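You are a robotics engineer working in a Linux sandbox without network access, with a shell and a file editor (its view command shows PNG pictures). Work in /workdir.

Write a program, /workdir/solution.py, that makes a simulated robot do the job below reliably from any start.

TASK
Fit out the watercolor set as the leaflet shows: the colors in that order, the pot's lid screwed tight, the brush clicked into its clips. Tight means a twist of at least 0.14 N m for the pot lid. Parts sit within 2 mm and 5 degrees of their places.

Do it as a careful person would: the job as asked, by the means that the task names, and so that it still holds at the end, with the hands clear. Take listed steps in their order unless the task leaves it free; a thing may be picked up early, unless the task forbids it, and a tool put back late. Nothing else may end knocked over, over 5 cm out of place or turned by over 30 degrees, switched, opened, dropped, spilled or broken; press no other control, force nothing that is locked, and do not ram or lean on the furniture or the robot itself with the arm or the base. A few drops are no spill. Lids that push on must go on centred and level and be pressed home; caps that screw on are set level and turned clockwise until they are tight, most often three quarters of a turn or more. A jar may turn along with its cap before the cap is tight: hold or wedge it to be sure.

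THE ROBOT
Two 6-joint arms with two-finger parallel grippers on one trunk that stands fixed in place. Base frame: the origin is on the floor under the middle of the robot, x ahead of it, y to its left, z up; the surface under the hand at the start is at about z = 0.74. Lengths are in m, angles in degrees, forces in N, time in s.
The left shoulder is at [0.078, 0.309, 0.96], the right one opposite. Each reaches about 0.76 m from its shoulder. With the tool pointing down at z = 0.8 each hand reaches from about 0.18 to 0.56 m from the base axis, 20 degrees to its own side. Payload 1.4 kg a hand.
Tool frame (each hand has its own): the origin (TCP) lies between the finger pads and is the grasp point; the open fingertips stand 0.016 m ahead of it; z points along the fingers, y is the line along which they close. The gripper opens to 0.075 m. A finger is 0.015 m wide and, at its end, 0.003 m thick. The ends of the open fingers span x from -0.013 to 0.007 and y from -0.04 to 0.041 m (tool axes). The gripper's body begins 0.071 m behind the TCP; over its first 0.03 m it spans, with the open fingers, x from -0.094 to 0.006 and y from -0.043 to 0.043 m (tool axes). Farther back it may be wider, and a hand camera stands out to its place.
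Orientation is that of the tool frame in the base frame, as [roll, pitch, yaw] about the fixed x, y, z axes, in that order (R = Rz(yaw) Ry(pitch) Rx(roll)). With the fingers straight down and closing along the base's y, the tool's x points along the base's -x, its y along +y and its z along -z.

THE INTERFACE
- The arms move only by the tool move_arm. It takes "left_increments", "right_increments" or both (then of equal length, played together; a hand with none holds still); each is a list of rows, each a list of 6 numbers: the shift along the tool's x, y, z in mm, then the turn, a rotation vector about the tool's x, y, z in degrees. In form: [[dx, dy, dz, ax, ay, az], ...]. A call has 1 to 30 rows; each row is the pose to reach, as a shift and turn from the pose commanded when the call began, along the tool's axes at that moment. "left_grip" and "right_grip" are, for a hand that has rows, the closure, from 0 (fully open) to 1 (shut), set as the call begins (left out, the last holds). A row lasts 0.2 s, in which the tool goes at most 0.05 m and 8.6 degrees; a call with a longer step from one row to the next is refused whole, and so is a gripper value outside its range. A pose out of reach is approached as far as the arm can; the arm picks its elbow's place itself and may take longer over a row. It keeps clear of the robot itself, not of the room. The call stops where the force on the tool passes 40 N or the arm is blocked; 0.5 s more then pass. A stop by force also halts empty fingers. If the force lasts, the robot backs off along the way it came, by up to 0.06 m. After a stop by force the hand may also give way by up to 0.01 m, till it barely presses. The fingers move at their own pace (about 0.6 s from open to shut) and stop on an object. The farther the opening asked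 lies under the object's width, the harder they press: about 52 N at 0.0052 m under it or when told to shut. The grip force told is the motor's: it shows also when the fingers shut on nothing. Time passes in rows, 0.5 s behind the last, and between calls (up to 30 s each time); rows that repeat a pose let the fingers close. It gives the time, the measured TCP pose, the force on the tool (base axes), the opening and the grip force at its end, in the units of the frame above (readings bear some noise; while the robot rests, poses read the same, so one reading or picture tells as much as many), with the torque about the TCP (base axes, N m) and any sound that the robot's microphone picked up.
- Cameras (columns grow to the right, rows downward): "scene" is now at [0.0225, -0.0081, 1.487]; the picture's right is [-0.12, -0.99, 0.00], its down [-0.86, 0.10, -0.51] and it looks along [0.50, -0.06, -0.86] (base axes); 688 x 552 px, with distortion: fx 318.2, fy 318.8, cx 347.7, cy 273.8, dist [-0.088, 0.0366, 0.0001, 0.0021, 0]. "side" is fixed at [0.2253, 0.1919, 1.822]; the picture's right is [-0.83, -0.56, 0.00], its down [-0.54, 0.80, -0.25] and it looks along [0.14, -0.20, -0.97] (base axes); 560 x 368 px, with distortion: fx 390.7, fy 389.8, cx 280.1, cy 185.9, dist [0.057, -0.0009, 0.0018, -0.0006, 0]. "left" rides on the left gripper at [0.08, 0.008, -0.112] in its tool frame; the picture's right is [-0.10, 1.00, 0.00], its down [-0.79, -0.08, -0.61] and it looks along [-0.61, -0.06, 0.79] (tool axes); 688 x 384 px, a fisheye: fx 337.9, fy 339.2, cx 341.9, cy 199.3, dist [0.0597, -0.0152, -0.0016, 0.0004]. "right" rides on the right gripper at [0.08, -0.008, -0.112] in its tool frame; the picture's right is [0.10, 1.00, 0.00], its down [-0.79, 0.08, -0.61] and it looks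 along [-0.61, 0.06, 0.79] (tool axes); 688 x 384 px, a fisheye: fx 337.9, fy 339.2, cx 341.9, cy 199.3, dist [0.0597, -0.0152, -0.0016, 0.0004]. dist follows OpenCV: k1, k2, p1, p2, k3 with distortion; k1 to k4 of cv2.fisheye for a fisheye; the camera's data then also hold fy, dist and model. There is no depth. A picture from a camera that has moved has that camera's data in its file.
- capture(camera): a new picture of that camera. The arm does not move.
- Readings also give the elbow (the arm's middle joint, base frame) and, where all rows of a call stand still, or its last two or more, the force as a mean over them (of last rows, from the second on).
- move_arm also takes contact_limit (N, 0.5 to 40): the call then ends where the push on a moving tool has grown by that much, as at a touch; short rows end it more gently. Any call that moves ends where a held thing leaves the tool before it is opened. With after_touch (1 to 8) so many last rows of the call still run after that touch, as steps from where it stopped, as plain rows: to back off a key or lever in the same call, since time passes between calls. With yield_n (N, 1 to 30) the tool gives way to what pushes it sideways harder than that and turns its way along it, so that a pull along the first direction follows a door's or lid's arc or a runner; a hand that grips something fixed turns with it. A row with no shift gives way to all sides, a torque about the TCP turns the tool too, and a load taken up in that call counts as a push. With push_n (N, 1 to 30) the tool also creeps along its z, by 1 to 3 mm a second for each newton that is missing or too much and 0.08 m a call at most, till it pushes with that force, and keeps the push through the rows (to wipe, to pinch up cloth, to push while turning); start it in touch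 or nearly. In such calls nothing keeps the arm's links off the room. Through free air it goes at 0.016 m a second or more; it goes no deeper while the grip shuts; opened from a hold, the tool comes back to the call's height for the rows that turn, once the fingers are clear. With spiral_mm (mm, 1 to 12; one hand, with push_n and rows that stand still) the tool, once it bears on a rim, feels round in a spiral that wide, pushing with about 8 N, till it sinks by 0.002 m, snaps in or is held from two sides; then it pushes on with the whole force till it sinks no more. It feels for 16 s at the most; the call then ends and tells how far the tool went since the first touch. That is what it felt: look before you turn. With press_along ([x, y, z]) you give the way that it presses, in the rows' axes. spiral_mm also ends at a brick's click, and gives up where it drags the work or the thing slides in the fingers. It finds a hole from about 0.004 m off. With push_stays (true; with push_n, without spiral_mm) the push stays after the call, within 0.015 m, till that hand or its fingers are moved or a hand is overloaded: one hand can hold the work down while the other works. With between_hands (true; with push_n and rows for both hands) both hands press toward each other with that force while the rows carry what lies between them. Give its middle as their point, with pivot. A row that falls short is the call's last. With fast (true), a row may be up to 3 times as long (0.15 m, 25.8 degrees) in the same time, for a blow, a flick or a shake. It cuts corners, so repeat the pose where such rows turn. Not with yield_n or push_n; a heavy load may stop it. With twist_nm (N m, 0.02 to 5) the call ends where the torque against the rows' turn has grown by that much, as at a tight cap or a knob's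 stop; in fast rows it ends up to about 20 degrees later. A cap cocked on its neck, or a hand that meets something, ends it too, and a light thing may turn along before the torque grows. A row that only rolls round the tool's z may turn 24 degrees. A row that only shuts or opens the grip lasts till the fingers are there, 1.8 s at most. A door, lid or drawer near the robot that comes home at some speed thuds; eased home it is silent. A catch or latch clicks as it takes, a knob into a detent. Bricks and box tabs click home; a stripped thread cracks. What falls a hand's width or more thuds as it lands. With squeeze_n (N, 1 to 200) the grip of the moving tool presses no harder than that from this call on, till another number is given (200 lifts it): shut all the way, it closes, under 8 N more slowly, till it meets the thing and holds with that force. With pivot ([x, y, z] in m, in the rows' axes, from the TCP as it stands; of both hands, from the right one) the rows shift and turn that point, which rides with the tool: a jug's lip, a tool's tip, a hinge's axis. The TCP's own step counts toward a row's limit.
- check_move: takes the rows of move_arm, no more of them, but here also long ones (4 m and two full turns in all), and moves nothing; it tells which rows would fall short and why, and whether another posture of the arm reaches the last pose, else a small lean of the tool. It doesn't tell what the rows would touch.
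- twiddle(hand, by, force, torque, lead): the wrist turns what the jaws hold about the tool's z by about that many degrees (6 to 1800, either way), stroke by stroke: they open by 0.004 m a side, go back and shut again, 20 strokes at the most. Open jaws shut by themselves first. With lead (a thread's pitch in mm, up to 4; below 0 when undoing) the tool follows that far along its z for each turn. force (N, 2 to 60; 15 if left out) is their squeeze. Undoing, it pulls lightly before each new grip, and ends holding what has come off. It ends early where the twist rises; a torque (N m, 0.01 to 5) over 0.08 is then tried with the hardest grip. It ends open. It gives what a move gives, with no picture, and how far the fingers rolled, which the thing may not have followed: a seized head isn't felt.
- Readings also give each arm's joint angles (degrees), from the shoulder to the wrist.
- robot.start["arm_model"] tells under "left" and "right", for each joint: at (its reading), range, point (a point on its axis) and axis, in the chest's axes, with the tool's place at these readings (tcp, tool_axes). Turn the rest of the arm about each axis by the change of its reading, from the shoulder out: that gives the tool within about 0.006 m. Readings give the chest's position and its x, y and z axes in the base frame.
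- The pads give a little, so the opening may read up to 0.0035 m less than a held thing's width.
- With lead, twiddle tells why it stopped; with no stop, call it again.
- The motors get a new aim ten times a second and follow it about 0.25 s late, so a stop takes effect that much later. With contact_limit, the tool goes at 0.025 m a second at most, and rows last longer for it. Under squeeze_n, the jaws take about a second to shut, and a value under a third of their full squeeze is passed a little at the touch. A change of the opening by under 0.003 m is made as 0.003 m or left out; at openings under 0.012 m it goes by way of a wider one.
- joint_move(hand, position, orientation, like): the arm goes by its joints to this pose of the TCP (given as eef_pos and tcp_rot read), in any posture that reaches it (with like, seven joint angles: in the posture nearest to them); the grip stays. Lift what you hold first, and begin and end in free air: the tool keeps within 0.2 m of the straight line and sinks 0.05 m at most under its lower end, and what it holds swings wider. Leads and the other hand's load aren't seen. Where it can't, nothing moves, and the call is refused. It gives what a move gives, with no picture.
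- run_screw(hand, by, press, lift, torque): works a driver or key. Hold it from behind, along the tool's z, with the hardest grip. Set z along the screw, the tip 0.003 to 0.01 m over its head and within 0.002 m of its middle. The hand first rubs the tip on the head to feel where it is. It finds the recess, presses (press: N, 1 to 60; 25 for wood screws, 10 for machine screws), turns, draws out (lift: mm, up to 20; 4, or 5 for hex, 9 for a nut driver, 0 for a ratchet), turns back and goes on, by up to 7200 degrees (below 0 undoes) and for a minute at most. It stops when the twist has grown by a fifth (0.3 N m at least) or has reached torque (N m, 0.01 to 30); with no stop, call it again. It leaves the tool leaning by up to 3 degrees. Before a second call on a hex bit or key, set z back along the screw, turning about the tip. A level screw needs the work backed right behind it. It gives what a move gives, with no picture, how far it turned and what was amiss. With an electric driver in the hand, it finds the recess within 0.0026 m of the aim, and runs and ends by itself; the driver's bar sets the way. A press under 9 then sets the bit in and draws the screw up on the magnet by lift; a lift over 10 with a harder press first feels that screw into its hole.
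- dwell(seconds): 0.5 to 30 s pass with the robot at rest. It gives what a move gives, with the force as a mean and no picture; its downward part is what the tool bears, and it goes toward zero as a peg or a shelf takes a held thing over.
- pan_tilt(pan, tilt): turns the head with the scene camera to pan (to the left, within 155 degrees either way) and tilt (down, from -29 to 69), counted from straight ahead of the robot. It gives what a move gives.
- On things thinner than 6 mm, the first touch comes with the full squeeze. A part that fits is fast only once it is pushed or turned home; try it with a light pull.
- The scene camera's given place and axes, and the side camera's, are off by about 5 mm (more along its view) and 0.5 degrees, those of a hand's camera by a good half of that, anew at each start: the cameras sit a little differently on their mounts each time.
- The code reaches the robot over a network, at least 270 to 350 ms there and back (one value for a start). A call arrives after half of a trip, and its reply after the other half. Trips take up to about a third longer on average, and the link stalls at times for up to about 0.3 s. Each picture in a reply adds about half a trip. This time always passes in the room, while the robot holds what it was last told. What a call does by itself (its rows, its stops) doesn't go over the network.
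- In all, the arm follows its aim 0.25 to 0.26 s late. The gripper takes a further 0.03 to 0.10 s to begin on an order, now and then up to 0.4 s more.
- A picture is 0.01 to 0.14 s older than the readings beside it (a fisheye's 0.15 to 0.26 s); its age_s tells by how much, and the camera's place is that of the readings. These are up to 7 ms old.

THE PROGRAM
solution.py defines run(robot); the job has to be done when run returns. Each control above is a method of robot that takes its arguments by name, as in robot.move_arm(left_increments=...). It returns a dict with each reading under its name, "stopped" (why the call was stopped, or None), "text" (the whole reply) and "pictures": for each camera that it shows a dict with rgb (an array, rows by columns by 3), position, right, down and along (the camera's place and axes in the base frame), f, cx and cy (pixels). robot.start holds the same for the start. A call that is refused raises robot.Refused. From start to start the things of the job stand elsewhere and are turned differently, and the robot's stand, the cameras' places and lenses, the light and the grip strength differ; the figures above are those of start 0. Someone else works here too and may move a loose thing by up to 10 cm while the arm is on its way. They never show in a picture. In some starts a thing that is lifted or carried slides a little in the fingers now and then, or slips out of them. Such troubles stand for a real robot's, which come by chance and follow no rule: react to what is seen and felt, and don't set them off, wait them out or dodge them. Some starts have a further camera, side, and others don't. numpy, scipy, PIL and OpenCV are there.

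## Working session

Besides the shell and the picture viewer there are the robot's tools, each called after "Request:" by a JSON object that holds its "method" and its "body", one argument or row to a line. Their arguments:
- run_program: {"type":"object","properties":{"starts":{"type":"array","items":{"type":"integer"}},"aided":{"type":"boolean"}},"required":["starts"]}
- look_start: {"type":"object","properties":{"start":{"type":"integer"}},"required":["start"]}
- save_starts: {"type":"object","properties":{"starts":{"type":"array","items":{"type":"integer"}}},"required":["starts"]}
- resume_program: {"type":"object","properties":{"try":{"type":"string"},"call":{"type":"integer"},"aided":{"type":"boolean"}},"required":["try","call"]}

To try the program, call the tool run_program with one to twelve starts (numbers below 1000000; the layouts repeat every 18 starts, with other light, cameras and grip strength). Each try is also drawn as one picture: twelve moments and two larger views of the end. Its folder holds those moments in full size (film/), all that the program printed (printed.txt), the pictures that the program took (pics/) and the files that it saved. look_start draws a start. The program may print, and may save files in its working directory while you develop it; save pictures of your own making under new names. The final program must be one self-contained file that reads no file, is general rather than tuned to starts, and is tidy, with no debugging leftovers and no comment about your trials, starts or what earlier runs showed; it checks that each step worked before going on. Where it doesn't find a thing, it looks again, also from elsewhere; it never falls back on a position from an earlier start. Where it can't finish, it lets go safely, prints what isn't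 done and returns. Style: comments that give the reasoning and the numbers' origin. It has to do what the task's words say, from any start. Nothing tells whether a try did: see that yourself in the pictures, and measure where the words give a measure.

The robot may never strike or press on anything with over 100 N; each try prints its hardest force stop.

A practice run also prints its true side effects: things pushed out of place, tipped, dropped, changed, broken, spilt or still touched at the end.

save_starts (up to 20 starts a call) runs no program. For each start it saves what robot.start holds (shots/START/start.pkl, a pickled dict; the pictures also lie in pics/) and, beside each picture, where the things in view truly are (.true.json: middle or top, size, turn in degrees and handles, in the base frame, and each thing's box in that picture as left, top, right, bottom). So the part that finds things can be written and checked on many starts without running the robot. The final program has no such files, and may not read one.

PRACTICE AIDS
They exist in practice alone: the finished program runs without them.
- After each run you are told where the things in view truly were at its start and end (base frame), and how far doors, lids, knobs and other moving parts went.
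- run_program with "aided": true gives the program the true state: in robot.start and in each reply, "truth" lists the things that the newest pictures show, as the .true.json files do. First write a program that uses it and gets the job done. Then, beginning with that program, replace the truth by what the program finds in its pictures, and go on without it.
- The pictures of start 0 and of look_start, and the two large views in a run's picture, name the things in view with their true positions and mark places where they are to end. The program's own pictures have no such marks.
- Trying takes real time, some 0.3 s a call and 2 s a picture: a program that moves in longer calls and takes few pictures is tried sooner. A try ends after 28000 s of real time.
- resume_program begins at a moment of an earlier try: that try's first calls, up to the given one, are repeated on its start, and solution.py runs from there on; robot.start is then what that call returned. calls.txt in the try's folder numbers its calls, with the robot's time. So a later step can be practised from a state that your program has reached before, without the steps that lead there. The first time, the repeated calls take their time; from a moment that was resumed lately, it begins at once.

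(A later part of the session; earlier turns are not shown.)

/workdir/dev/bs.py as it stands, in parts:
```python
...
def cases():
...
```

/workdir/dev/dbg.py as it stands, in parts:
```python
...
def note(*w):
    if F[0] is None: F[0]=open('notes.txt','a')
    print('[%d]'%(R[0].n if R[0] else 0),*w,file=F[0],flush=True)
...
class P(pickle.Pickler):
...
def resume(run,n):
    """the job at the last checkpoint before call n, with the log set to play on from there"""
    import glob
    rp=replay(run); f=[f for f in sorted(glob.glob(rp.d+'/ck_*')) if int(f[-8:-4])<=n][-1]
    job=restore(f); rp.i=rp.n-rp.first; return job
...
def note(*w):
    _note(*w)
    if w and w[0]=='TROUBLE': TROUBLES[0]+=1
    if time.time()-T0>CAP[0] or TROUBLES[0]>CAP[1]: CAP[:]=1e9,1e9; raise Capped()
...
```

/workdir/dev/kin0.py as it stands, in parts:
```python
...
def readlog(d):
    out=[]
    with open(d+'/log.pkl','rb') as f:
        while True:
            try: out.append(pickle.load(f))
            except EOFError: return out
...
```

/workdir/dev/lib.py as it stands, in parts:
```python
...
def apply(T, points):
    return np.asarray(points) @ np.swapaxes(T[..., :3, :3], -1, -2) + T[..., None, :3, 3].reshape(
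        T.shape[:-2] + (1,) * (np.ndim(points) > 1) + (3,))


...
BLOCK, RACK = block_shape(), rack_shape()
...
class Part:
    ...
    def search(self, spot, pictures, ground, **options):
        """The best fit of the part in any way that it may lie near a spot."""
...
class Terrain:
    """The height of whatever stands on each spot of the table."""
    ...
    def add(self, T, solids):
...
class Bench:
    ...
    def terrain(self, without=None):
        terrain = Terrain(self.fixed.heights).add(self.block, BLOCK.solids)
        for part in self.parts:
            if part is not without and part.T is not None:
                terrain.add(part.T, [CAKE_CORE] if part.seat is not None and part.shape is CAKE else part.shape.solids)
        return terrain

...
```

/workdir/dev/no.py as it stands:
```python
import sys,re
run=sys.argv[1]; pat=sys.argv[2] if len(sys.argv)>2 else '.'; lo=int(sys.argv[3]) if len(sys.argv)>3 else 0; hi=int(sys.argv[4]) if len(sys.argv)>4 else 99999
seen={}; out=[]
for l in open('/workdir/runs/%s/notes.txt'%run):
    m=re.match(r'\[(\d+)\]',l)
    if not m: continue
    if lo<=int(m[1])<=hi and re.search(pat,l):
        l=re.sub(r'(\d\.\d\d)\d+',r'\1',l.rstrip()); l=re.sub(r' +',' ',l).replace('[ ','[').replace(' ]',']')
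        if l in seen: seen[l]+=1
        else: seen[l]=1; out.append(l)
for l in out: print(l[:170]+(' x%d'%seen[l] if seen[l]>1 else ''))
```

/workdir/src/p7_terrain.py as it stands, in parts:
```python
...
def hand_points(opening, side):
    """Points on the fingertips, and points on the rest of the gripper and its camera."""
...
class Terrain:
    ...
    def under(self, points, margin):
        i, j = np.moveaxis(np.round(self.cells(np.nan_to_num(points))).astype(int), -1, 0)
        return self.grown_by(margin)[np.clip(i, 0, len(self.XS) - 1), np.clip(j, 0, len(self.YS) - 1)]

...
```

View /workdir/tmp/a.png

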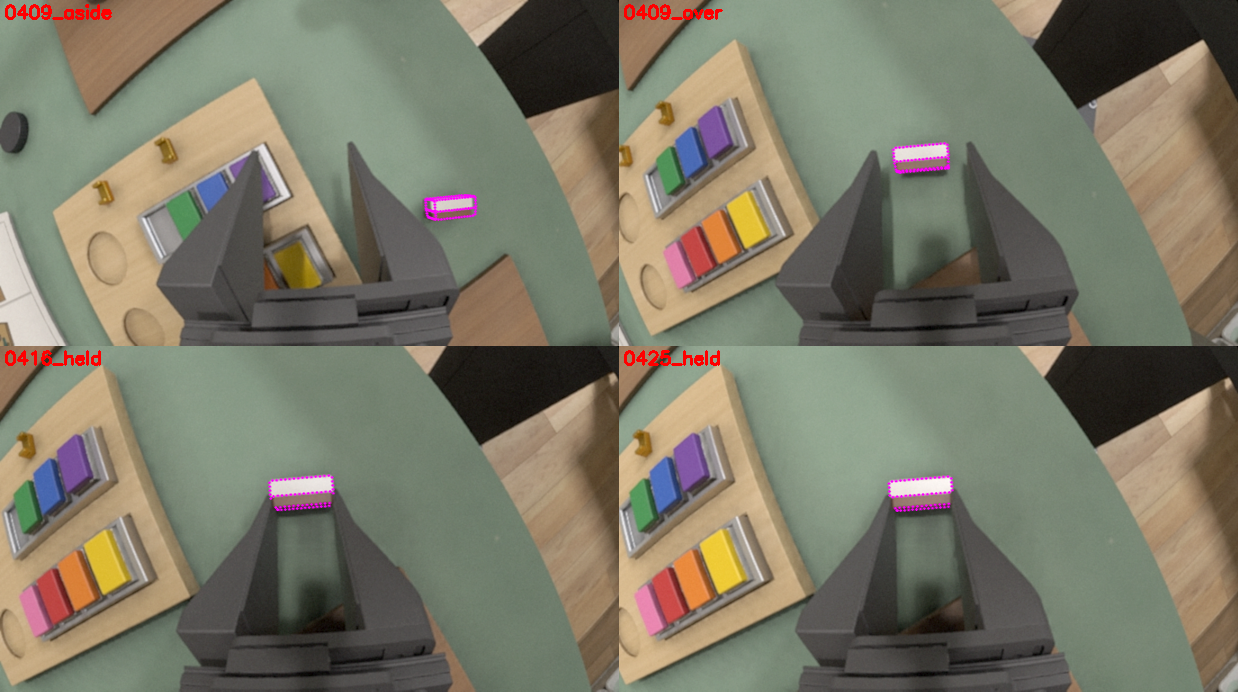

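```bash
cd /workdir/dev && cat > q1.py <<'E'
from dbg import *
import kin0
job=resume('039_start204',404)
for p in job.parts: print(p.name,None if p.T is None else p.centre*1e3)
L=kin0.readlog('/workdir/runs/039_start204')
for t in L[0][2]['truth']: print(t['name'],t['centre'],t['size'],t['yaw'],t['foot_top_z'])
arm=job.arms[0]
r=[r for _,_,r in L[1:] if r['n']==411][0]; arm.note(r); H=arm.hand
print(H*1e3)
tips,body=hand_points(.044,1); ter=job.terrain()
for nm,P in(('tips',tips),('body',body)):
    W=apply(H,P); c=W[:,2]-ter.under(W,0); i=np.argsort(c)[:3]; print(nm,c[i]*1e3,W[i]*1e3,P[i]*1e3)
E
python q1.py; cd ..; sed -n 60,84p src/p3_models.py; sed -n 1,140p src/p7_terrain.py
```

```text
rack [480.3  -9.2 759.1]
rack [473.1 -69.9 758.6]
yellow cake [442.9  -4.7 767.6]
orange cake [467.4  -8.5 767.8]
red cake [492.1 -11.9 767.6]
pink cake [517.5 -14.3 768. ]
purple cake [436.1 -66.  767.7]
blue cake [460.1 -67.8 767.5]
green cake [485.  -70.8 767.4]
brown cake [479.7  61.5 749.5]
pot [ 266.2 -156.   763. ]
lid [ 636.1 -263.7  746.5]
dish [ 460.6 -315.7  757.5]
brush [ 347.1 -293.1  759. ]
paint set block [0.516, -0.053, 0.755] [0.21, 0.16, 0.03] -6.0 [0.74, 0.769]
pan rack [0.493, 0.198, 0.754] [0.106, 0.038, 0.013] -91.0 [0.748, 0.761]
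pan rack [0.561, 0.318, 0.753] [0.106, 0.038, 0.013] 15.0 [0.74, 0.765]
watercolor cake [0.418, 0.15, 0.755] [0.019, 0.03, 0.014] 24.0 [0.748, 0.762]
watercolor cake [0.574, 0.122, 0.755] [0.019, 0.03, 0.014] 141.0 [0.748, 0.762]
watercolor cake [0.419, 0.225, 0.755] [0.019, 0.03, 0.014] -88.0 [0.748, 0.762]
watercolor cake [0.594, 0.194, 0.753] [0.019, 0.03, 0.014] -150.0 [0.74, 0.766]
watercolor cake [0.314, -0.023, 0.747] [0.019, 0.03, 0.014] 165.0 [0.74, 0.754]
watercolor cake [0.621, 0.069, 0.747] [0.019, 0.03, 0.014] -91.0 [0.74, 0.754]
watercolor cake [0.465, 0.317, 0.751] [0.019, 0.03, 0.014] -93.0 [0.74, 0.762]
watercolor cake [0.482, 0.067, 0.749] [0.019, 0.03, 0.014] -97.0 [0.74, 0.759]
water pot [0.271, -0.151, 0.763] [0.038, 0.038, 0.046] 152.0 [0.74, 0.786]
mixing dish [0.466, -0.31, 0.757] [0.048, 0.048, 0.019] -83.0 [0.748, 0.767]
pot lid [0.64, -0.256, 0.746] [0.043, 0.043, 0.013] -126.0 [0.74, 0.753]
travel brush [0.353, -0.288, 0.761] [0.14, 0.01, 0.01] -88.0 [0.755, 0.766]
pan board [0.453, 0.198, 0.744] [0.22, 0.27, 0.008] -91.0 [0.74, 0.748]
[[-385.4 -869.9 -307.9  346.1]
 [-686.3  493.3 -534.5   37.7]
 [ 616.8    5.3 -787.1  762.3]
 [   0.     0.     0.  1000. ]]
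tips [7.1 7.1 7.3] [[364.3  19.9 747.1]
 [361.9  21.2 747.1]
 [323.7  42.9 747.3]] [[ -4.2 -24.8  15.8]
 [ -4.2 -22.   15.8]
 [ -4.2  22.   15.8]]
body [11.9 12.  12.1] [[452.9 112.5 759.9]
 [438.9 120.4 760. ]
 [425.  128.3 760.1]] [[-94. -56. -71.]
 [-94. -40. -71.]
 [-94. -24. -71.]]
def finger_solids(side):
    def section(z, back, thickness):
        return [(x, side * y, z) for x in (7, back) for y in (0, thickness)]

    return [Solid(np.array(section(*a) + section(*b)) * MM) for a, b in zip(FINGER[[0, 2]], FINGER[[2, 4]])]


FINGER_SOLIDS = {side: finger_solids(side) for side in (-1, 1)}


def finger_shape(opening):
    """The outlines of both fingers near their tips, as the hand's camera sees them."""
    shape = Shape()
    for side in (-1, 1):
        z, back, thickness = FINGER[:4].T
        lines = [np.c_[0 * z + 7, side * (opening / MM / 2 + thickness), z]]
        if opening > 0.05:
            lines.append(np.c_[back, 0 * z + side * opening / MM / 2, z])
        for line in lines:
            for a, b in zip(line, line[1:]):
                points = a + np.linspace(0.12, 0.88, 8)[:, None] * (b - a)
                shape.edge(points * MM, unit(b - a), [UP, UP], [-UP, -UP], 1)
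        tip = np.tile((7, side * (opening / MM / 2 + 0.7), z[0]), (3, 1))
        shape.edge(tip * MM, (0, 1, 0), [UP, UP], [-UP, -UP], 1)
    return shape
# ----------------------------------------------------------------------------
# What is in the way
# ----------------------------------------------------------------------------

TALLEST = 0.06      # the pot on a board, and 6 mm to spare


def hand_points(opening, side):
    """Points on the fingertips, and points on the rest of the gripper and its camera."""
    tips, body = [], []
    for z in (15.85, 13, 10, 6, 2, -3, -9, -16, -25, -37, -50, -62):
        back, thickness = (np.interp(-z, -FINGER[:, 0], FINGER[:, k]) for k in (1, 2))
        half = opening / MM / 2 + np.array([0, thickness])
        across = np.linspace(back, 7, 5 if z > -20 else 7)
        (tips if z > -20 else body).append(grid(across, np.r_[half, -half], [z]))
    body.append(grid(np.linspace(-94, 6, 7), np.linspace(-56, 56, 8), [-71, -101]))
    body.append(grid([-80, -44, -8], [-36, 0, 36], [-135, -170]))
    body.append(np.array([88, 8 * side, -122]) + apply(ry(-37.7), grid(*[[-14, 0, 14]] * 3)))
    body.append(grid([20, 40, 60], [0], [-125]))
    return np.vstack(tips) * MM, np.vstack(body) * MM


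def least(measure, poses, points):
    """For each pose, the least that a measure comes to at the points it carries. In batches, to spare memory."""
    return np.concatenate([measure(apply(batch, points)).min(-1) for batch in np.array_split(poses, len(poses) // 300 + 1)])


class Terrain:
    """The height of whatever stands on each spot of the table."""

    CELL = 2 * MM
    XS, YS = np.arange(0.0, 1.0, CELL), np.arange(-0.8, 0.8, CELL)

    def __init__(self, heights=None):
        self.heights = np.full((len(self.XS), len(self.YS)), TABLE, np.float32) if heights is None else heights.copy()
        self.grown = {}

    def cells(self, points):
        return (points[..., :2] - (self.XS[0], self.YS[0])) / self.CELL

    def add(self, T, solids):
        for solid in solids:
            corners = apply(T, solid.corners)
            mask = np.zeros(self.heights.shape, np.uint8)
            cv2.fillConvexPoly(mask, cv2.convexHull(np.round(self.cells(corners)[:, ::-1] * 8).astype(np.int32)), 1, shift=3)
            self.heights[mask > 0] = np.maximum(self.heights[mask > 0], corners[:, 2].max())
        self.grown = {}
        return self

    def grown_by(self, margin):
        """The greatest height within margin of each cell."""
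        size = 2 * int(round(margin / self.CELL)) + 1
        if size not in self.grown:
            self.grown[size] = cv2.dilate(self.heights, cv2.getStructuringElement(cv2.MORPH_ELLIPSE, (size, size)))
        return self.grown[size]

    def under(self, points, margin):
        i, j = np.moveaxis(np.round(self.cells(np.nan_to_num(points))).astype(int), -1, 0)
        return self.grown_by(margin)[np.clip(i, 0, len(self.XS) - 1), np.clip(j, 0, len(self.YS) - 1)]

    def clearance(self, poses, points, margin):
        """How high the points, carried by each pose, stay over everything within margin."""
        return least(lambda placed: placed[..., 2] - self.under(placed, margin), poses, points)


def furnishings(picture):
    """The leaflet, the wall and the shirts: large patches in the head's picture that are neither green
    nor wood. Seen from above and the front, each such patch covers the thing's foot."""
    terrain = Terrain()
    spots = grid(Terrain.XS, Terrain.YS, [TABLE])
    plan = tones(sample(picture.smooth, picture.project(spots))).reshape(len(Terrain.XS), -1, 3)
    plan = plan - np.median(plan[plan[..., 0] < np.percentile(plan[..., 0], 10)], 0)
    yellow = (plan[..., 0] > 0.15) & (plan[..., 1] > 0.5)
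    green = opened(plan[..., 0] < 0.07, 0.03)
    _, patches, stats, _ = cv2.connectedComponentsWithStats(green * (plan[..., 2] > -0.9))
    large = np.isin(patches, 1 + np.flatnonzero(stats[1:, cv2.CC_STAT_AREA] > 0.1 * stats[1:, cv2.CC_STAT_AREA].max()))
    top = cv2.fillConvexPoly(np.zeros_like(green), cv2.convexHull(cv2.findNonZero(large.astype(np.uint8))), 1)
    pale = (plan[..., 0] > 0.08) & (plan[..., 1] < 0.02) & (Terrain.XS[:, None] > 0.55) & (top > 0)
    for mask, width, height in ((yellow, 0.06, 0.07), (pale, 0.13, 0.35)):
        thick = cv2.morphologyEx(mask.astype(np.uint8), cv2.MORPH_OPEN, np.ones((3, 3), np.uint8))
        outlines, _ = cv2.findContours(thick, cv2.RETR_EXTERNAL, cv2.CHAIN_APPROX_SIMPLE)
        filled = cv2.drawContours(np.zeros_like(thick), outlines, -1, 1, -1)
        filled = cv2.morphologyEx(filled, cv2.MORPH_CLOSE, np.ones((9, 9), np.uint8))
        # A rack that lies before the leaflet is as pale, but much narrower.
        large = Terrain(np.float32(opened(filled, width))).grown_by(width / 8) * opened(filled, 0.06)
        terrain.heights[large > 0] = TABLE + height
    return terrain


def clear_of_robot(poses, points):
    """How far the points stay from the robot's own platform, mast and shoulders."""
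    def gap(placed):
        x, y, z = np.moveaxis(placed, -1, 0)
        return np.min([np.maximum(x - 0.17, z - 0.86), np.hypot(x, y) - 0.09, np.hypot(x - 0.06, np.abs(y) - 0.3) - 0.07], 0)

    return least(gap, poses, points)


def rise(arm, T, height):
    """Joint angles that lift the hand from T by a height, or by as much of it as the arm can.
    Where it is at the end of a joint, it draws in toward its foot or away from it as it rises."""
    inward = unit((arm.kin.foot - T[:3, 3]) * (1, 1, 0))
    share = np.linspace(0, 1, 5)[:, None]
    for part, draw in grid((1, 0.6, 0.3), (0, 0.3, -0.3, 0.7, -0.7)):
        q = arm.joints_for(shifts(part * height * (share * UP + draw * share ** 2 * inward)) @ T)
        if arm.kin.room(q).min() > min(0, arm.kin.room(q[0]) - 1):
            return q
    return q[:1]


def route(arm, goal, terrain, load=None, height=15 * MM):
    """A path of joint angles from where the arm is to a pose, lifted as far as it takes to keep
    the hand and its load that height over everything on the way."""
    if arm.kin.room(arm.joints_for(goal)) < -4:
        raise Trouble("that is out of the %s arm's reach" % arm.name)
    points = np.vstack([*hand_points(arm.opening, arm.side), *([] if load is None else [load])])
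    ends = np.array([arm.hand, goal])
    allowed = np.minimum(terrain.clearance(ends, points, 8 * MM) - MM, height)
    share, best = np.linspace(0, 1, 41)[:, None], (-np.inf, None)
    # Where lifting the ends isn't enough, the shoulder leans back in between.
    for lean, lift in grid((0, 8, 18), (0, 0.015, 0.03, 0.045, 0.06, 0.08, 0.11, 0.15)):
        up, down = (rise(arm, T, max(ends[:, 2, 3].min() + lift - T[2, 3], 0)) for T in ends)
        up[0] = arm.q
        across = up[-1] + share * (down[-1] - up[-1]) - np.sin(np.pi * share) * rad([0, lean, 0, 0, 0, 0])
        poses = arm.hand_at(across)
        placed = apply(poses, points)
        # Close to either end the hand may be as low as it is there.
        away = np.array([np.linalg.norm(placed - placed[end], axis=-1).max(-1) for end in (0, -1)])
        needed = np.minimum(height, (allowed[:, None] + np.maximum(away - 4 * MM, 0)).min(0))
        short = max((needed - terrain.clearance(poses, points, 8 * MM)).max(), 0)
        # Things may have been moved since they were seen, so a long way leads over the tallest of them.
        far = np.linalg.norm((poses[:, None] - ends)[..., :2, 3], axis=-1).min(1) > 0.05
        low = max(TABLE + TALLEST - placed[far, :, 2].min(initial=1), 0)
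        if short < 0.7 * height and clear_of_robot(poses, points).min() > -0.01 and arm.kin.room(across).min() > -7:
            best = max(best, (-short - 0.05 * low, np.vstack([up[1:], across[4:-1:4], down[::-1]])), key=lambda way: way[0])
        if best[0] == 0:
            break
    if best[1] is None:
        raise Trouble("the %s arm has no way there" % arm.name)
    return best[1]
```

```bash
cd /workdir && ls runs/039_start204/film; python - <<'E'
import cv2,glob
fs=sorted(glob.glob('runs/039_start204/film/*'))
print([cv2.imread(f).shape for f in fs][:2])
E
python dev/no.py 039_start204 'PLAN|TROUBLE|bite' 400 900 | cut -c1-120 | awk 'NR%6==0' | head -30
```

```text
00_0s.png
01_44s.png
02_99s.png
03_170s.png
04_297s.png
05_473s.png
06_657s.png
07_858s.png
08_1061s.png
09_1305s.png
10_1612s.png
11_1900s.png
[(400, 640, 3), (400, 640, 3)]
[439] PLAN brown cake left w 30 lean 38 52 cost 7.1 last
[484] bite off -5.1 [0.3 0.2 5.1]
[527] bite off -6.1 [0.3 0.3 6.1]
[570] bite off -5.4 [-0. -0.5 5.4]
[609] TROUBLE the fingers don't get hold of the brown cake
[643] PLAN brown cake left w 30 lean 38 52 cost 9.9 last
[688] bite off -4.4 [0.3 0.2 4.4]
[731] bite off -5.5 [0.4 0.3 5.5]
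[774] bite off -6.5 [0.2 -0.2 6.5]
[813] TROUBLE the fingers don't get hold of the brown cake
[847] PLAN brown cake left w 30 lean 38 52 cost 7.7 last
[885] TROUBLE the brown cake lies otherwise than was thought
```

View /workdir/runs/039_start204/film.png

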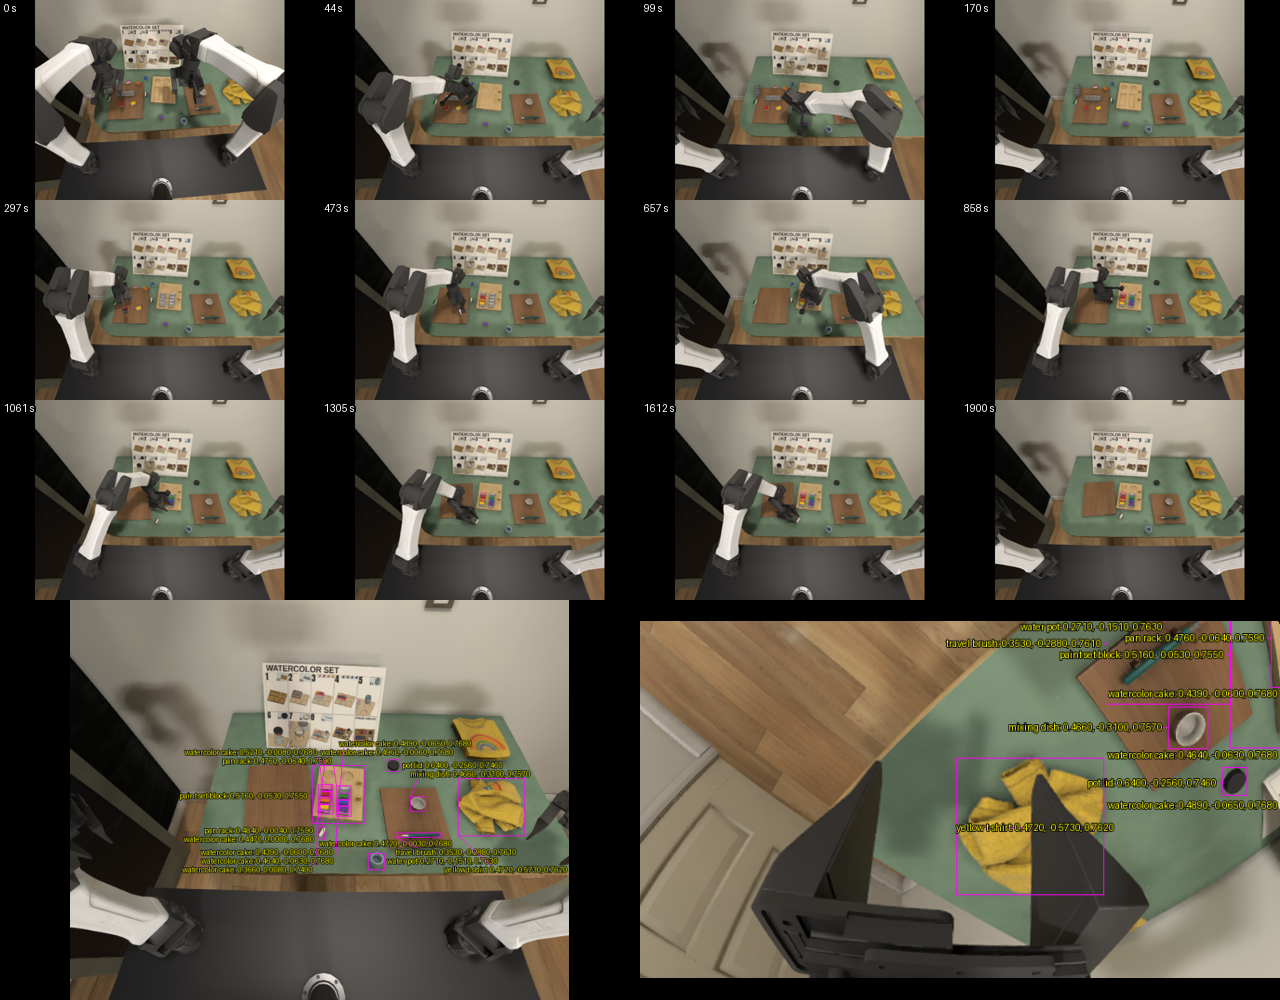

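```bash
cd /workdir/dev && cat > q2.py <<'E'
import glob,re,numpy as np,collections
D=collections.defaultdict(list); S=collections.defaultdict(list)
for f in sorted(glob.glob('/workdir/runs/0[23]*/notes.txt')):
    if int(f.split('/')[-2][:3])<25: continue
    plan=None
    for l in open(f):
        m=re.search(r'PLAN (.*?) (left|right) w (\d+) lean (\d+) (\d+)',l)
        if m: plan=m.groups(); first=True; fs=True
        if plan is None: continue
        kind=plan[0].split()[-1]
        m=re.search(r'\] settle \[(.*)\]',l)
        if m: last=np.array(m[1].split(),float)
        m=re.search(r'bite off (\S+)',l)
        if m and first:
            first=False; key=(kind,plan[2],int(plan[3])//8*8, 'side' if abs(int(plan[3])-int(plan[4]))>6 and int(plan[3])+int(plan[4])>70 and abs(int(plan[3])+int(plan[4])-90)<4 else '')
            D[key].append((last[2],float(m[1]),f.split('/')[-2],plan[3],plan[4]))
        m=re.search(r'\] set \[(.*?)\]',l)
        if m and fs: fs=False; S[(kind,plan[2],int(plan[4])//8*8)].append(float(m[1].split()[2]))
for k in sorted(D):
    if k[0] in('cake','rack','lid','brush','dish'):
        a=np.array([d[:2] for d in D[k]]); print(k,len(a),'settle z',np.percentile(a[:,0],[25,50,75]).round(1),'bite',np.percentile(a[:,1],[25,50,75]).round(1), [d for d in D[k]] if k[3] else '')
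for k in sorted(S):
    if k[0] in('cake','rack'): print('set',k,len(S[k]),np.percentile(S[k],[10,25,50,75]).round(1))
E
python q2.py | cut -c1-420
```

```text
('brush', '10', 0, '') 31 settle z [-0.6 -0.1  0.4] bite [-0.4  0.   0.6] 
('brush', '10', 8, '') 11 settle z [-0.2  0.7  1.4] bite [-2.  -1.1 -0.1] 
('brush', '10', 24, '') 2 settle z [-0.8 -0.7 -0.6] bite [-0.2  0.   0.3] 
('cake', '14', 0, '') 1 settle z [0.9 0.9 0.9] bite [-1. -1. -1.] 
('cake', '19', 0, '') 3 settle z [-0.8 -0.5  0.4] bite [-1.4 -1.3 -0.3] 
('cake', '19', 8, '') 3 settle z [-0.6 -0.1  0.9] bite [-2.  -0.7  0. ] 
('cake', '19', 16, '') 3 settle z [-0.2  0.2  0.2] bite [-1.  -0.4 -0.2] 
('cake', '19', 24, '') 6 settle z [-0.6 -0.2  0. ] bite [-0.6  0.   0.6] 
('cake', '19', 32, '') 22 settle z [-0.6 -0.2  0.4] bite [-1.2 -0.1  0.6] 
('cake', '19', 40, '') 5 settle z [-1.2 -1.1  1.5] bite [-0.6  1.5  2.7] 
('cake', '19', 48, '') 5 settle z [-0.5 -0.5 -0.5] bite [-0.1  0.4  0.6] 
('cake', '30', 0, '') 59 settle z [-0.8 -0.1  0.4] bite [-0.7 -0.2  0.2] 
('cake', '30', 8, '') 67 settle z [-0.4  0.   0.4] bite [-0.6 -0.2  0.2] 
('cake', '30', 16, '') 59 settle z [-0.9 -0.1  0.3] bite [-0.8 -0.2  0.6] 
('cake', '30', 24, '') 52 settle z [-0.5  0.2  0.8] bite [-1.1 -0.7  0.3] 
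('cake', '30', 32, '') 13 settle z [-0.7 -0.4  0.3] bite [-0.5  0.1  0.5] 
('cake', '30', 32, 'side') 25 settle z [3.3 4.7 5.7] bite [-6.7 -5.4 -4.4] [(np.float64(0.7), -1.3, '027_start42', '38', '52'), (np.float64(0.9), -0.9, '027_start43', '38', '52'), (np.float64(0.6), -0.8, '035_start97', '38', '52'), (np.float64(0.9), -0.8, '037_start102', '38', '52'), (np.float64(3.3), -5.7, '037_start96', '38', '52'), (np.float64(1.3), -1.3, '037_start96', '38', '52'), (np.float64(0.3), -0.5, '039_st
('cake', '30', 40, '') 24 settle z [-1.3 -0.4  0.6] bite [-1.3 -0.2  0.7] 
('cake', '30', 40, 'side') 3 settle z [-0.4 -0.2  1.9] bite [-2.4 -0.2 -0.1] [(np.float64(-0.2), 0.1, '027_start48', '41', '49'), (np.float64(4.0), -4.7, '039_start204', '41', '49'), (np.float64(-0.5), -0.2, '039_start210', '41', '49')]
('cake', '30', 48, '') 6 settle z [-0.4  0.3  1.2] bite [-1.8 -1.  -0.2] 
('dish', '48', 0, '') 16 settle z [-0.5  0.   0.8] bite [-0.8  0.   0.5] 
('dish', '48', 8, '') 9 settle z [-1.2 -0.6  0.7] bite [-1.1  0.3  0.9] 
('dish', '48', 16, '') 6 settle z [-0.4  0.   0.4] bite [-0.8 -0.3  0.1] 
('dish', '48', 24, '') 2 settle z [-0.8 -0.1  0.6] bite [-0.5  0.5  1.5] 
('lid', '43', 0, '') 15 settle z [-0.7 -0.3  0.3] bite [-1.2 -0.6  0.2] 
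('lid', '43', 8, '') 18 settle z [-0.7 -0.6  0.1] bite [-0.1  0.2  0.8] 
('lid', '43', 16, '') 9 settle z [0.1 0.2 1.2] bite [-1.3 -0.6 -0.1] 
('lid', '43', 24, '') 25 settle z [-0.6  0.   0.4] bite [-1.9 -1.  -0.2] 
('lid', '43', 32, '') 8 settle z [-0.9 -0.6 -0.3] bite [-0.8  0.1  0.9] 
('lid', '43', 40, '') 2 settle z [-0.6 -0.3  0.1] bite [2.4 2.8 3.2] 
('rack', '38', 0, '') 16 settle z [-0.2 -0.   0.4] bite [-0.3  0.1  0.5] 
('rack', '38', 8, '') 19 settle z [-0.3  0.3  0.8] bite [-1.2 -0.9  0.2] 
('rack', '38', 16, '') 14 settle z [-0.9 -0.2  0.8] bite [-0.2  0.4  1. ] 
('rack', '38', 24, '') 26 settle z [-0.6 -0.1  0.9] bite [-1.5 -0.3  0.5] 
('rack', '38', 32, '') 11 settle z [-0.6 -0.5  0.6] bite [-1.7  0.3  0.8] 
('rack', '38', 40, '') 4 settle z [-0.8 -0.3  0.1] bite [-1.5 -0.4  0. ] 
('rack', '53', 0, '') 1 settle z [1.4 1.4 1.4] bite [-1.3 -1.3 -1.3] 
('rack', '53', 24, '') 2 settle z [0.5 0.8 1.1] bite [-1.6 -1.4 -1.1] 
('rack', '53', 32, '') 5 settle z [0.9 1.2 1.5] bite [-2.2 -2.  -1.8] 
('rack', '53', 40, '') 13 settle z [1.1 1.2 1.4] bite [-2.4 -1.9 -1.6] 
('rack', '53', 48, '') 4 settle z [0.8 0.8 1. ] bite [-2.3 -2.  -1.6] 
set ('cake', '19', 16) 3 [-0.5 -0.4 -0.1  0.5]
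set ('cake', '19', 24) 3 [0.9 0.9 0.9 1. ]
set ('cake', '19', 32) 18 [0.2 0.5 0.6 0.8]
set ('cake', '19', 40) 1 [3.5 3.5 3.5 3.5]
set ('cake', '19', 48) 4 [-0.4  0.   2.6  5.2]
set ('cake', '30', 0) 29 [0.5 1.  1.2 1.7]
set ('cake', '30', 8) 65 [0.  0.6 1.5 2.1]
set ('cake', '30', 16) 57 [0.2 0.7 1.2 1.9]
set ('cake', '30', 24) 50 [0.2 0.6 1.1 1.9]
set ('cake', '30', 32) 12 [0.2 0.7 1.  5.2]
set ('cake', '30', 40) 22 [0.4 0.9 2.6 5.4]
set ('cake', '30', 48) 16 [-0.6 -0.1  0.4  4.2]
set ('rack', '38', 0) 10 [0.8 1.2 1.4 2.4]
set ('rack', '38', 8) 9 [-1.9 -0.5  0.4  1.2]
set ('rack', '38', 16) 14 [0.1 0.9 1.6 2.6]
set ('rack', '38', 24) 24 [0.1 0.7 1.1 1.4]
set ('rack', '38', 32) 7 [0.3 0.6 0.7 1.4]
set ('rack', '38', 40) 1 [0.7 0.7 0.7 0.7]
set ('rack', '53', 0) 1 [1.3 1.3 1.3 1.3]
set ('rack', '53', 24) 1 [1.8 1.8 1.8 1.8]
set ('rack', '53', 32) 4 [-0.7 -0.6 -0.4 -0.1]
set ('rack', '53', 40) 7 [-0.2 -0.1  0.1  3.4]
set ('rack', '53', 48) 2 [0.6 1.1 2.  3. ]
```

```bash
cd /workdir/dev && cat > q3.py <<'E'
from dbg import *
import kin0,re,glob
for f in sorted(glob.glob('/workdir/runs/0[23]*/notes.txt')):
    run=f.split('/')[-2]
    if int(run[:3])<27: continue
    L=None; cases=[]; plan=None
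    for l in open(f):
        m=re.search(r'PLAN (.*?) (left|right) w (\d+) lean (\d+) (\d+)',l)
        if m: plan=m.groups(); first=True
        m=re.search(r'\[(\d+)\] settle \[(.*)\]',l)
        if m: last=int(m[1]),m[2]
        m=re.search(r'bite off (\S+)',l)
        if m and plan and first and int(plan[3])>=19: first=False; cases.append((last,float(m[1]),plan))
    if not cases: continue
    try: L={r['n']:r for _,_,r in kin0.readlog('/workdir/runs/'+run)[1:]}
    except Exception as e: continue
    k=0
    for (n,st),bite,plan in cases:
        r=L[n]; Rm=Rotation.from_euler('xyz',r[plan[1]+'_tcp_rot'],degrees=True).as_matrix()
        if Rm[2,0]<.3: continue
        k+=1
        if k>4: break
        try: job=resume(run,n)
        except Exception as e: print(run,'no ck'); continue
        arm=job.arms[plan[1]=='right']; arm.note(r); H=arm.hand; ter=Terrain(job.fixed.heights).add(job.block,BLOCK.solids)
        tips,body=hand_points(arm.opening,arm.side); out=[]
        for P in (tips,body[np.isclose(body[:,2],-.05)],body[np.isclose(body[:,2],-.062)],body[np.isclose(body[:,2],-.071)]):
            W=apply(H,P); out.append((W[:,2]-ter.under(W,0)).min()*1e3)
        print(run,n,plan[0],'lean %.0f'%np.degrees(np.arcsin(H[2,0])),'roll %.0f'%np.degrees(np.arcsin(H[2,1])),'settle',st,'bite',bite,'clear tips,50,62,71',np.array(out),'Fz',r[plan[1]+'_force'][2])
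E
OMP_NUM_THREADS=1 python q3.py 2>&1 | cut -c1-200
```

```text
027_start37 196 rack lean 20 roll 0 settle -0.8 -1.   0.9 bite 3.5 clear tips,50,62,71 [ 5.5 46.2 52.2 61.6] Fz 1.8
027_start37 438 green cake lean 20 roll -0 settle  0.9 -0.7  0.6 bite -2.3 clear tips,50,62,71 [ 6.4 55.1 61.3 64.9] Fz 0.9
027_start37 487 pot lean 30 roll 0 settle -0.5  0.2  0.4 bite -0.3 clear tips,50,62,71 [19.8 38.7 41.7 42.4] Fz 1.8
027_start39 372 pot lean 41 roll -1 settle -3.4 -0.3  5.8 bite -11.4 clear tips,50,62,71 [11.9 14.5 13.6 11.2] Fz 8.7
027_start39 427 pot lean 30 roll 0 settle 0.9 0.4 1.  bite 0.9 clear tips,50,62,71 [20.1 38.7 41.7 42.5] Fz 0.3
027_start41 417 lid lean 20 roll -1 settle -1.9  0.3 -1.3 bite -0.4 clear tips,50,62,71 [ 0.9 41.9 48.1 40.8] Fz 2.6
027_start42 400 brown cake lean 38 roll 0 settle  0.3 -1.2  0.7 bite -1.3 clear tips,50,62,71 [ 3.4 17.6 17.8 16.2] Fz 1.3
027_start42 618 dish lean 20 roll -0 settle  0.9 -0.7 -0.2 bite 0.2 clear tips,50,62,71 [ 5.9 46.5 52.5 56.1] Fz 0.8
027_start43 106 rack lean 30 roll 0 settle -0.4 -0.6 -0.3 bite 0.5 clear tips,50,62,71 [ 3.9 31.  34.  34.9] Fz 1.3
027_start43 250 red cake lean 20 roll -0 settle 1.1 0.3 0.9 bite -1.6 clear tips,50,62,71 [ 5.8 46.8 52.9 56.6] Fz 2.1
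027_start43 274 pink cake lean 20 roll -0 settle -0.4 -0.7 -0.9 bite -0.6 clear tips,50,62,71 [ 6.3 46.8 52.9 40.2] Fz 1.9
027_start43 316 purple cake lean 38 roll -0 settle  0.9 -0.4  0.9 bite -0.9 clear tips,50,62,71 [ 1.5 16.  16.3 14.8] Fz 1.0
027_start44 235 pink cake lean 20 roll 0 settle  0.1 -1.1  0.3 bite -0.1 clear tips,50,62,71 [ 7.2 40.2 46.3 50. ] Fz 2.2
027_start47 287 brown cake lean 20 roll -0 settle  1.  -0.9  0.3 bite -1.5 clear tips,50,62,71 [ 6.2 47.2 36.9 40.5] Fz 1.9
027_start48 332 green cake lean 41 roll 0 settle  0.8  0.  -0.2 bite 0.1 clear tips,50,62,71 [0.1 9.7 8.9 6.5] Fz 1.8
027_start48 398 pot lean 20 roll -0 settle -1.5 -0.1 -0.9 bite 0.2 clear tips,50,62,71 [18.  50.9 57.1 60.8] Fz 1.4
027_start48 650 closed pot lean 30 roll -0 settle 0.6 0.4 1.  bite -1.1 clear tips,50,62,71 [33.9 60.4 63.3 64.1] Fz 1.7
027_start48 689 dish lean 20 roll 0 settle -0.9 -0.4 -0.4 bite -2.2 clear tips,50,62,71 [ 5.1 46.1 52.3 55.9] Fz 1.8
027_start49 172 rack lean 30 roll -1 settle  1.6  0.6 -0.6 bite -0.4 clear tips,50,62,71 [ 2.5 28.7 31.6 40.3] Fz 1.2
027_start49 316 blue cake lean 30 roll 0 settle -1.   0.   0.8 bite -0.6 clear tips,50,62,71 [ 5.3 32.  35.  35.8] Fz 1.0
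027_start49 369 brown cake lean 30 roll 0 settle -0.3  2.   0.2 bite -1.3 clear tips,50,62,71 [ 4.3 39.2 42.3 43.2] Fz 1.8
027_start52 332 purple cake lean 20 roll 0 settle  0.7 -0.4 -0.4 bite -1.2 clear tips,50,62,71 [ 6.  39.  45.1 48.8] Fz 1.2
027_start52 607 lid lean 30 roll 1 settle  1.9 -1.5  0.1 bite -1.1 clear tips,50,62,71 [ 1.  27.8 30.8 31.6] Fz 2.4
027_start52 654 lid lean 30 roll 0 settle -1.2  0.3  0.1 bite -0.4 clear tips,50,62,71 [ 2.  36.8 23.3 24.1] Fz 1.8
027_start52 805 dish lean 20 roll 0 settle -0.2 -0.3 -0.6 bite 1.1 clear tips,50,62,71 [ 5.4 46.3 52.4 56. ] Fz 1.1
028_start61 109 lid lean 20 roll -0 settle  0.6 -1.4  1.2 bite -1.3 clear tips,50,62,71 [ 0.8 41.5 47.5 51.1] Fz 2.0
028_start61 131 lid lean 20 roll -0 settle  0.5 -1.5  0.2 bite -0.1 clear tips,50,62,71 [38.3 79.1 72.2 81.5] Fz 1.6
028_start61 153 lid lean 20 roll -0 settle 0.7 0.3 1.2 bite -1.1 clear tips,50,62,71 [39.6 80.5 86.7 90.4] Fz 1.7
028_start61 174 lid lean 30 roll 0 settle -0.5 -0.8  0.2 bite -2.8 clear tips,50,62,71 [41.4 67.9 58.4 67.5] Fz 2.3
028_start63 94 pot lean 20 roll -10 settle -0.7  0.5 -1.2 bite 1.9 clear tips,50,62,71 [ 4.3 33.5 38.9 41.8] Fz 1.4
028_start63 229 lid lean 30 roll 0 settle  0.1 -1.1  0.  bite -0.6 clear tips,50,62,71 [ 1.3 28.1 31.1 31.9] Fz 1.9
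028_start63 273 lid lean 30 roll -0 settle  0.4 -1.1 -0.  bite -1.0 clear tips,50,62,71 [ 1.1 27.4 30.3 31. ] Fz 4.6
028_start63 298 lid lean 30 roll -0 settle  1.1  0.2 -0.1 bite 0.0 clear tips,50,62,71 [39.9 75.2 78.1 87. ] Fz 2.0
028_start64 115 lid lean 20 roll 0 settle -1.2 -0.4  0.1 bite -0.6 clear tips,50,62,71 [-0.4 40.5 46.7 50.3] Fz 2.8
028_start64 140 lid lean 30 roll -0 settle  0.8 -1.   0.7 bite -3.6 clear tips,50,62,71 [40.8 67.1 69.9 57.7] Fz 1.4
028_start64 171 lid lean 30 roll -0 settle -0.2 -0.7 -0.6 bite 1.6 clear tips,50,62,71 [39.  74.  77.  77.7] Fz 0.7
028_start64 193 lid lean 30 roll 0 settle -0.5 -0.4 -1.2 bite -0.4 clear tips,50,62,71 [38.1 73.3 76.2 77. ] Fz 0.9
028_start70 106 pot lean 38 roll 0 settle -2.4  0.7 -1.  bite 0.5 clear tips,50,62,71 [ 8.8 31.3 31.5 30. ] Fz 0.9
028_start73 171 pot lean 30 roll -0 settle  0.5  0.4 -0.8 bite 0.5 clear tips,50,62,71 [19.4 35.8 41.3 42.1] Fz 1.5
035_start100 113 rack lean 20 roll -0 settle  0.3 -0.2 -0.7 bite 0.5 clear tips,50,62,71 [ 3.5 44.6 50.8 54.5] Fz 0.0
035_start100 270 blue cake lean 20 roll 0 settle -0.9  0.4  0.4 bite -0.5 clear tips,50,62,71 [ 5.1 37.6 43.6 47.1] Fz 2.1
035_start100 343 pot lean 20 roll 0 settle -0.8 -0.6 -0.9 bite -0.2 clear tips,50,62,71 [17.7 59.3 65.6 69.4] Fz 2.0
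035_start100 365 lid lean 30 roll -0 settle -1.5 -0.6  0.4 bite -1.4 clear tips,50,62,71 [-1.6 24.9 27.8 28.6] Fz 7.4
035_start91 84 rack lean 30 roll 0 settle -2.  -0.3 -1.2 bite 1.8 clear tips,50,62,71 [ 3.  29.6 32.5 41.3] Fz 2.4
035_start91 420 pot lean 30 roll -0 settle  0.1 -0.5 -0.6 bite 0.3 clear tips,50,62,71 [18.5 37.2 40.1 40.9] Fz 0.8
035_start97 105 rack lean 30 roll -0 settle -0.  -1.2  0.2 bite -0.7 clear tips,50,62,71 [ 4.5 23.6 26.6 27.4] Fz 1.7
035_start97 134 rack lean 30 roll 0 settle -1.3 -0.2 -0.5 bite 0.4 clear tips,50,62,71 [ 4.2 30.8 41.  42.5] Fz 0.5
035_start97 226 red cake lean 20 roll -0 settle -0.1 -0.1  0.3 bite -0.3 clear tips,50,62,71 [ 5.7 46.8 52.9 56.6] Fz 1.3
035_start97 251 pink cake lean 20 roll -0 settle -0.1 -0.3 -0.9 bite 0.7 clear tips,50,62,71 [ 4.  44.9 51.  38.2] Fz 0.9
035_start99 513 pot lean 20 roll -10 settle  1.2 -0.7  1.3 bite -0.8 clear tips,50,62,71 [ 6.9 36.  41.4 44.2] Fz 0.9
036_start91 no ck
037_start101 218 pink cake lean 20 roll -1 settle -1.9 -0.9 -1.5 bite 1.2 clear tips,50,62,71 [ 4.4 28.8 22.3 31.7] Fz 1.9
037_start101 313 brown cake lean 20 roll 0 settle -1.9  1.5 -0.7 bite 0.1 clear tips,50,62,71 [ 5.5 46.2 35.7 26.4] Fz 1.1
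037_start101 335 pot lean 30 roll 0 settle  0.5 -0.  -0.7 bite 1.4 clear tips,50,62,71 [19.6 46.2 32.7 33.5] Fz 1.3
037_start102 305 green cake lean 38 roll -1 settle 2.3 0.1 0.9 bite -0.8 clear tips,50,62,71 [ 1.  15.  15.1 13.5] Fz 1.9
037_start102 373 pot lean 20 roll 0 settle -0.4 -0.9 -0.5 bite 0.3 clear tips,50,62,71 [14.3 42.9 49.1 52.8] Fz 1.7
037_start102 402 lid lean 30 roll 0 settle -1.9 -0.7 -0.5 bite -0.4 clear tips,50,62,71 [ 0.  34.3 20.8  8.7] Fz 3.0
037_start102 550 dish lean 20 roll -0 settle -1.4 -0.2  0.2 bite -0.4 clear tips,50,62,71 [ 5.2 46.1 52.3 55.9] Fz 0.6
037_start103 214 rack lean 20 roll 0 settle -1.2 -0.4 -0.9 bite -2.2 clear tips,50,62,71 [ 3.2 43.9 49.9 59.3] Fz 1.9
037_start103 235 yellow cake lean 30 roll 0 settle -0.5  0.2  0.1 bite -0.9 clear tips,50,62,71 [ 4.9 31.1 42.  26.2] Fz 0.2
037_start103 259 orange cake lean 30 roll -0 settle -0.5  0.1 -0.5 bite 0.3 clear tips,50,62,71 [ 1.7 23.9 26.8 27.6] Fz 1.1
037_start104 111 rack lean 30 roll -0 settle -1.3 -0.3 -1.5 bite 2.3 clear tips,50,62,71 [ 4.6 31.4 25.1 35.2] Fz 1.7
037_start105 102 rack lean 20 roll 0 settle -0.7 -0.4 -1.  bite 1.1 clear tips,50,62,71 [ 5.3 45.9 52.  55.6] Fz 2.7
037_start105 463 pot lean 20 roll -13 settle  0.8 -0.1  0.1 bite -0.5 clear tips,50,62,71 [12.6 47.2 50.  50.6] Fz 1.0
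037_start109 557 pot lean 30 roll -1 settle -1.4  0.9 -0.6 bite 0.3 clear tips,50,62,71 [18.3 36.5 39.3 40.1] Fz 2.3
037_start92 109 rack lean 30 roll 0 settle -1.7 -0.4 -1.  bite 0.7 clear tips,50,62,71 [ 5.2 31.7 34.6 43.1] Fz 1.1
037_start92 193 yellow cake lean 30 roll 0 settle -0.6  0.7 -0.2 bite 0.7 clear tips,50,62,71 [ 5.1 31.4 41.6 26.5] Fz 1.4
037_start92 216 orange cake lean 30 roll -0 settle 0.  1.1 0.3 bite -0.9 clear tips,50,62,71 [ 6.  32.8 35.8 36.6] Fz 1.6
037_start92 262 red cake lean 20 roll -0 settle -1.  -0.1  0.6 bite -0.9 clear tips,50,62,71 [ 6.8 47.5 53.6 40.6] Fz 1.0
037_start96 219 pink cake lean 38 roll 0 settle  0.8 -1.9  3.3 bite -5.7 clear tips,50,62,71 [ 4.1 18.6 18.9 17.4] Fz 5.8
037_start96 382 brown cake lean 38 roll 1 settle  0.5 -1.4  1.3 bite -1.3 clear tips,50,62,71 [ 1.3 15.8 16.1 14.5] Fz 2.4
037_start96 598 dish lean 30 roll -0 settle  1.3 -0.7  1.2 bite -1.5 clear tips,50,62,71 [ 7.5 33.6 36.5 37.2] Fz 2.1
039_start200 104 rack lean 30 roll -0 settle -1.1  0.2 -0.6 bite 0.2 clear tips,50,62,71 [ 4.2 30.8 33.7 26.5] Fz 1.7
039_start200 170 yellow cake lean 30 roll 0 settle -0.   0.7  0.8 bite -0.9 clear tips,50,62,71 [ 6.  40.4 43.3 44. ] Fz 1.2
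039_start200 195 orange cake lean 20 roll 0 settle -0.4 -0.4  0.3 bite -0.5 clear tips,50,62,71 [ 4.4 45.3 51.4 55. ] Fz 0.9
039_start200 241 red cake lean 20 roll 0 settle  0.1 -1.2  1.4 bite -1.8 clear tips,50,62,71 [ 7.6 40.3 46.4 50. ] Fz 1.0
039_start204 235 pink cake lean 41 roll -0 settle 1.  1.9 4.  bite -4.7 clear tips,50,62,71 [ 6.2 15.9 15.1 12.7] Fz 5.0
039_start204 266 pink cake lean 38 roll -1 settle 1.2 1.6 0.3 bite -0.5 clear tips,50,62,71 [ 1.4  9.2 16.4 14.8] Fz 3.1
039_start204 413 brown cake lean 38 roll 1 settle 0.7 0.3 5.4 bite -6.0 clear tips,50,62,71 [ 7.  13.1 13.3 11.7] Fz 9.1
039_start204 447 brown cake lean 38 roll -0 settle 0.8 0.2 4.6 bite -4.9 clear tips,50,62,71 [ 6.4 13.3 13.7 12.3] Fz 10.6
039_start205 128 rack lean 30 roll -0 settle 0.8 1.  1.5 bite -2.0 clear tips,50,62,71 [ 6.3 32.8 28.4 29. ] Fz 0.8
039_start205 150 rack lean 30 roll 0 settle  0.1 -0.7  0.3 bite -2.7 clear tips,50,62,71 [ 4.6 31.7 26.7 27.6] Fz 0.8
039_start205 179 rack lean 30 roll -1 settle  0.9 -0.8  1.  bite -1.7 clear tips,50,62,71 [ 5.8 32.3 42.4 43.9] Fz 0.9
039_start205 275 red cake lean 20 roll -0 settle -1.7 -1.3  0.4 bite -0.1 clear tips,50,62,71 [ 7.  47.6 37.2 40.7] Fz 2.0
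039_start209 205 pink cake lean 20 roll -0 settle -0.3 -1.2  0.1 bite -0.3 clear tips,50,62,71 [ 6.8 31.9 25.2 34.6] Fz 1.8
039_start209 300 brown cake lean 20 roll 0 settle  0.3 -0.4  0.2 bite -0.4 clear tips,50,62,71 [ 8.1 48.9 38.5 42.1] Fz 0.2
039_start209 322 pot lean 20 roll 0 settle -0.2  1.   0.1 bite -0.8 clear tips,50,62,71 [20.5 61.5 51.1 54.8] Fz 1.8
039_start209 349 lid lean 20 roll 0 settle -0.7 -0.6  0.2 bite 0.6 clear tips,50,62,71 [ 2.1 42.8 48.9 52.5] Fz 0.7
039_start210 312 green cake lean 41 roll 0 settle  0.9 -0.  -0.5 bite -0.2 clear tips,50,62,71 [ 1.1 10.4  9.6  7.2] Fz 1.5
039_start210 378 pot lean 20 roll 0 settle -0.4 -1.3 -0.8 bite 0.3 clear tips,50,62,71 [18.3 43.  49.2 52.9] Fz 1.4
039_start210 439 lid lean 28 roll -15 settle  0.6 -1.2 -0.4 bite -0.4 clear tips,50,62,71 [33.2 54.8 56.8 65.5] Fz 1.4
039_start210 586 dish lean 20 roll -0 settle 0.1 0.9 0.7 bite -1.0 clear tips,50,62,71 [ 6.3 47.2 53.3 56.9] Fz 1.3
039_start213 187 orange cake lean 20 roll -1 settle -0.6 -0.7 -0.2 bite -0.3 clear tips,50,62,71 [ 6.3 46.8 52.9 40. ] Fz 1.1
039_start214 483 lid lean 30 roll -0 settle 2.7 0.1 0.  bite -0.2 clear tips,50,62,71 [ 1.2 27.9 30.9 31.7] Fz 0.9
```

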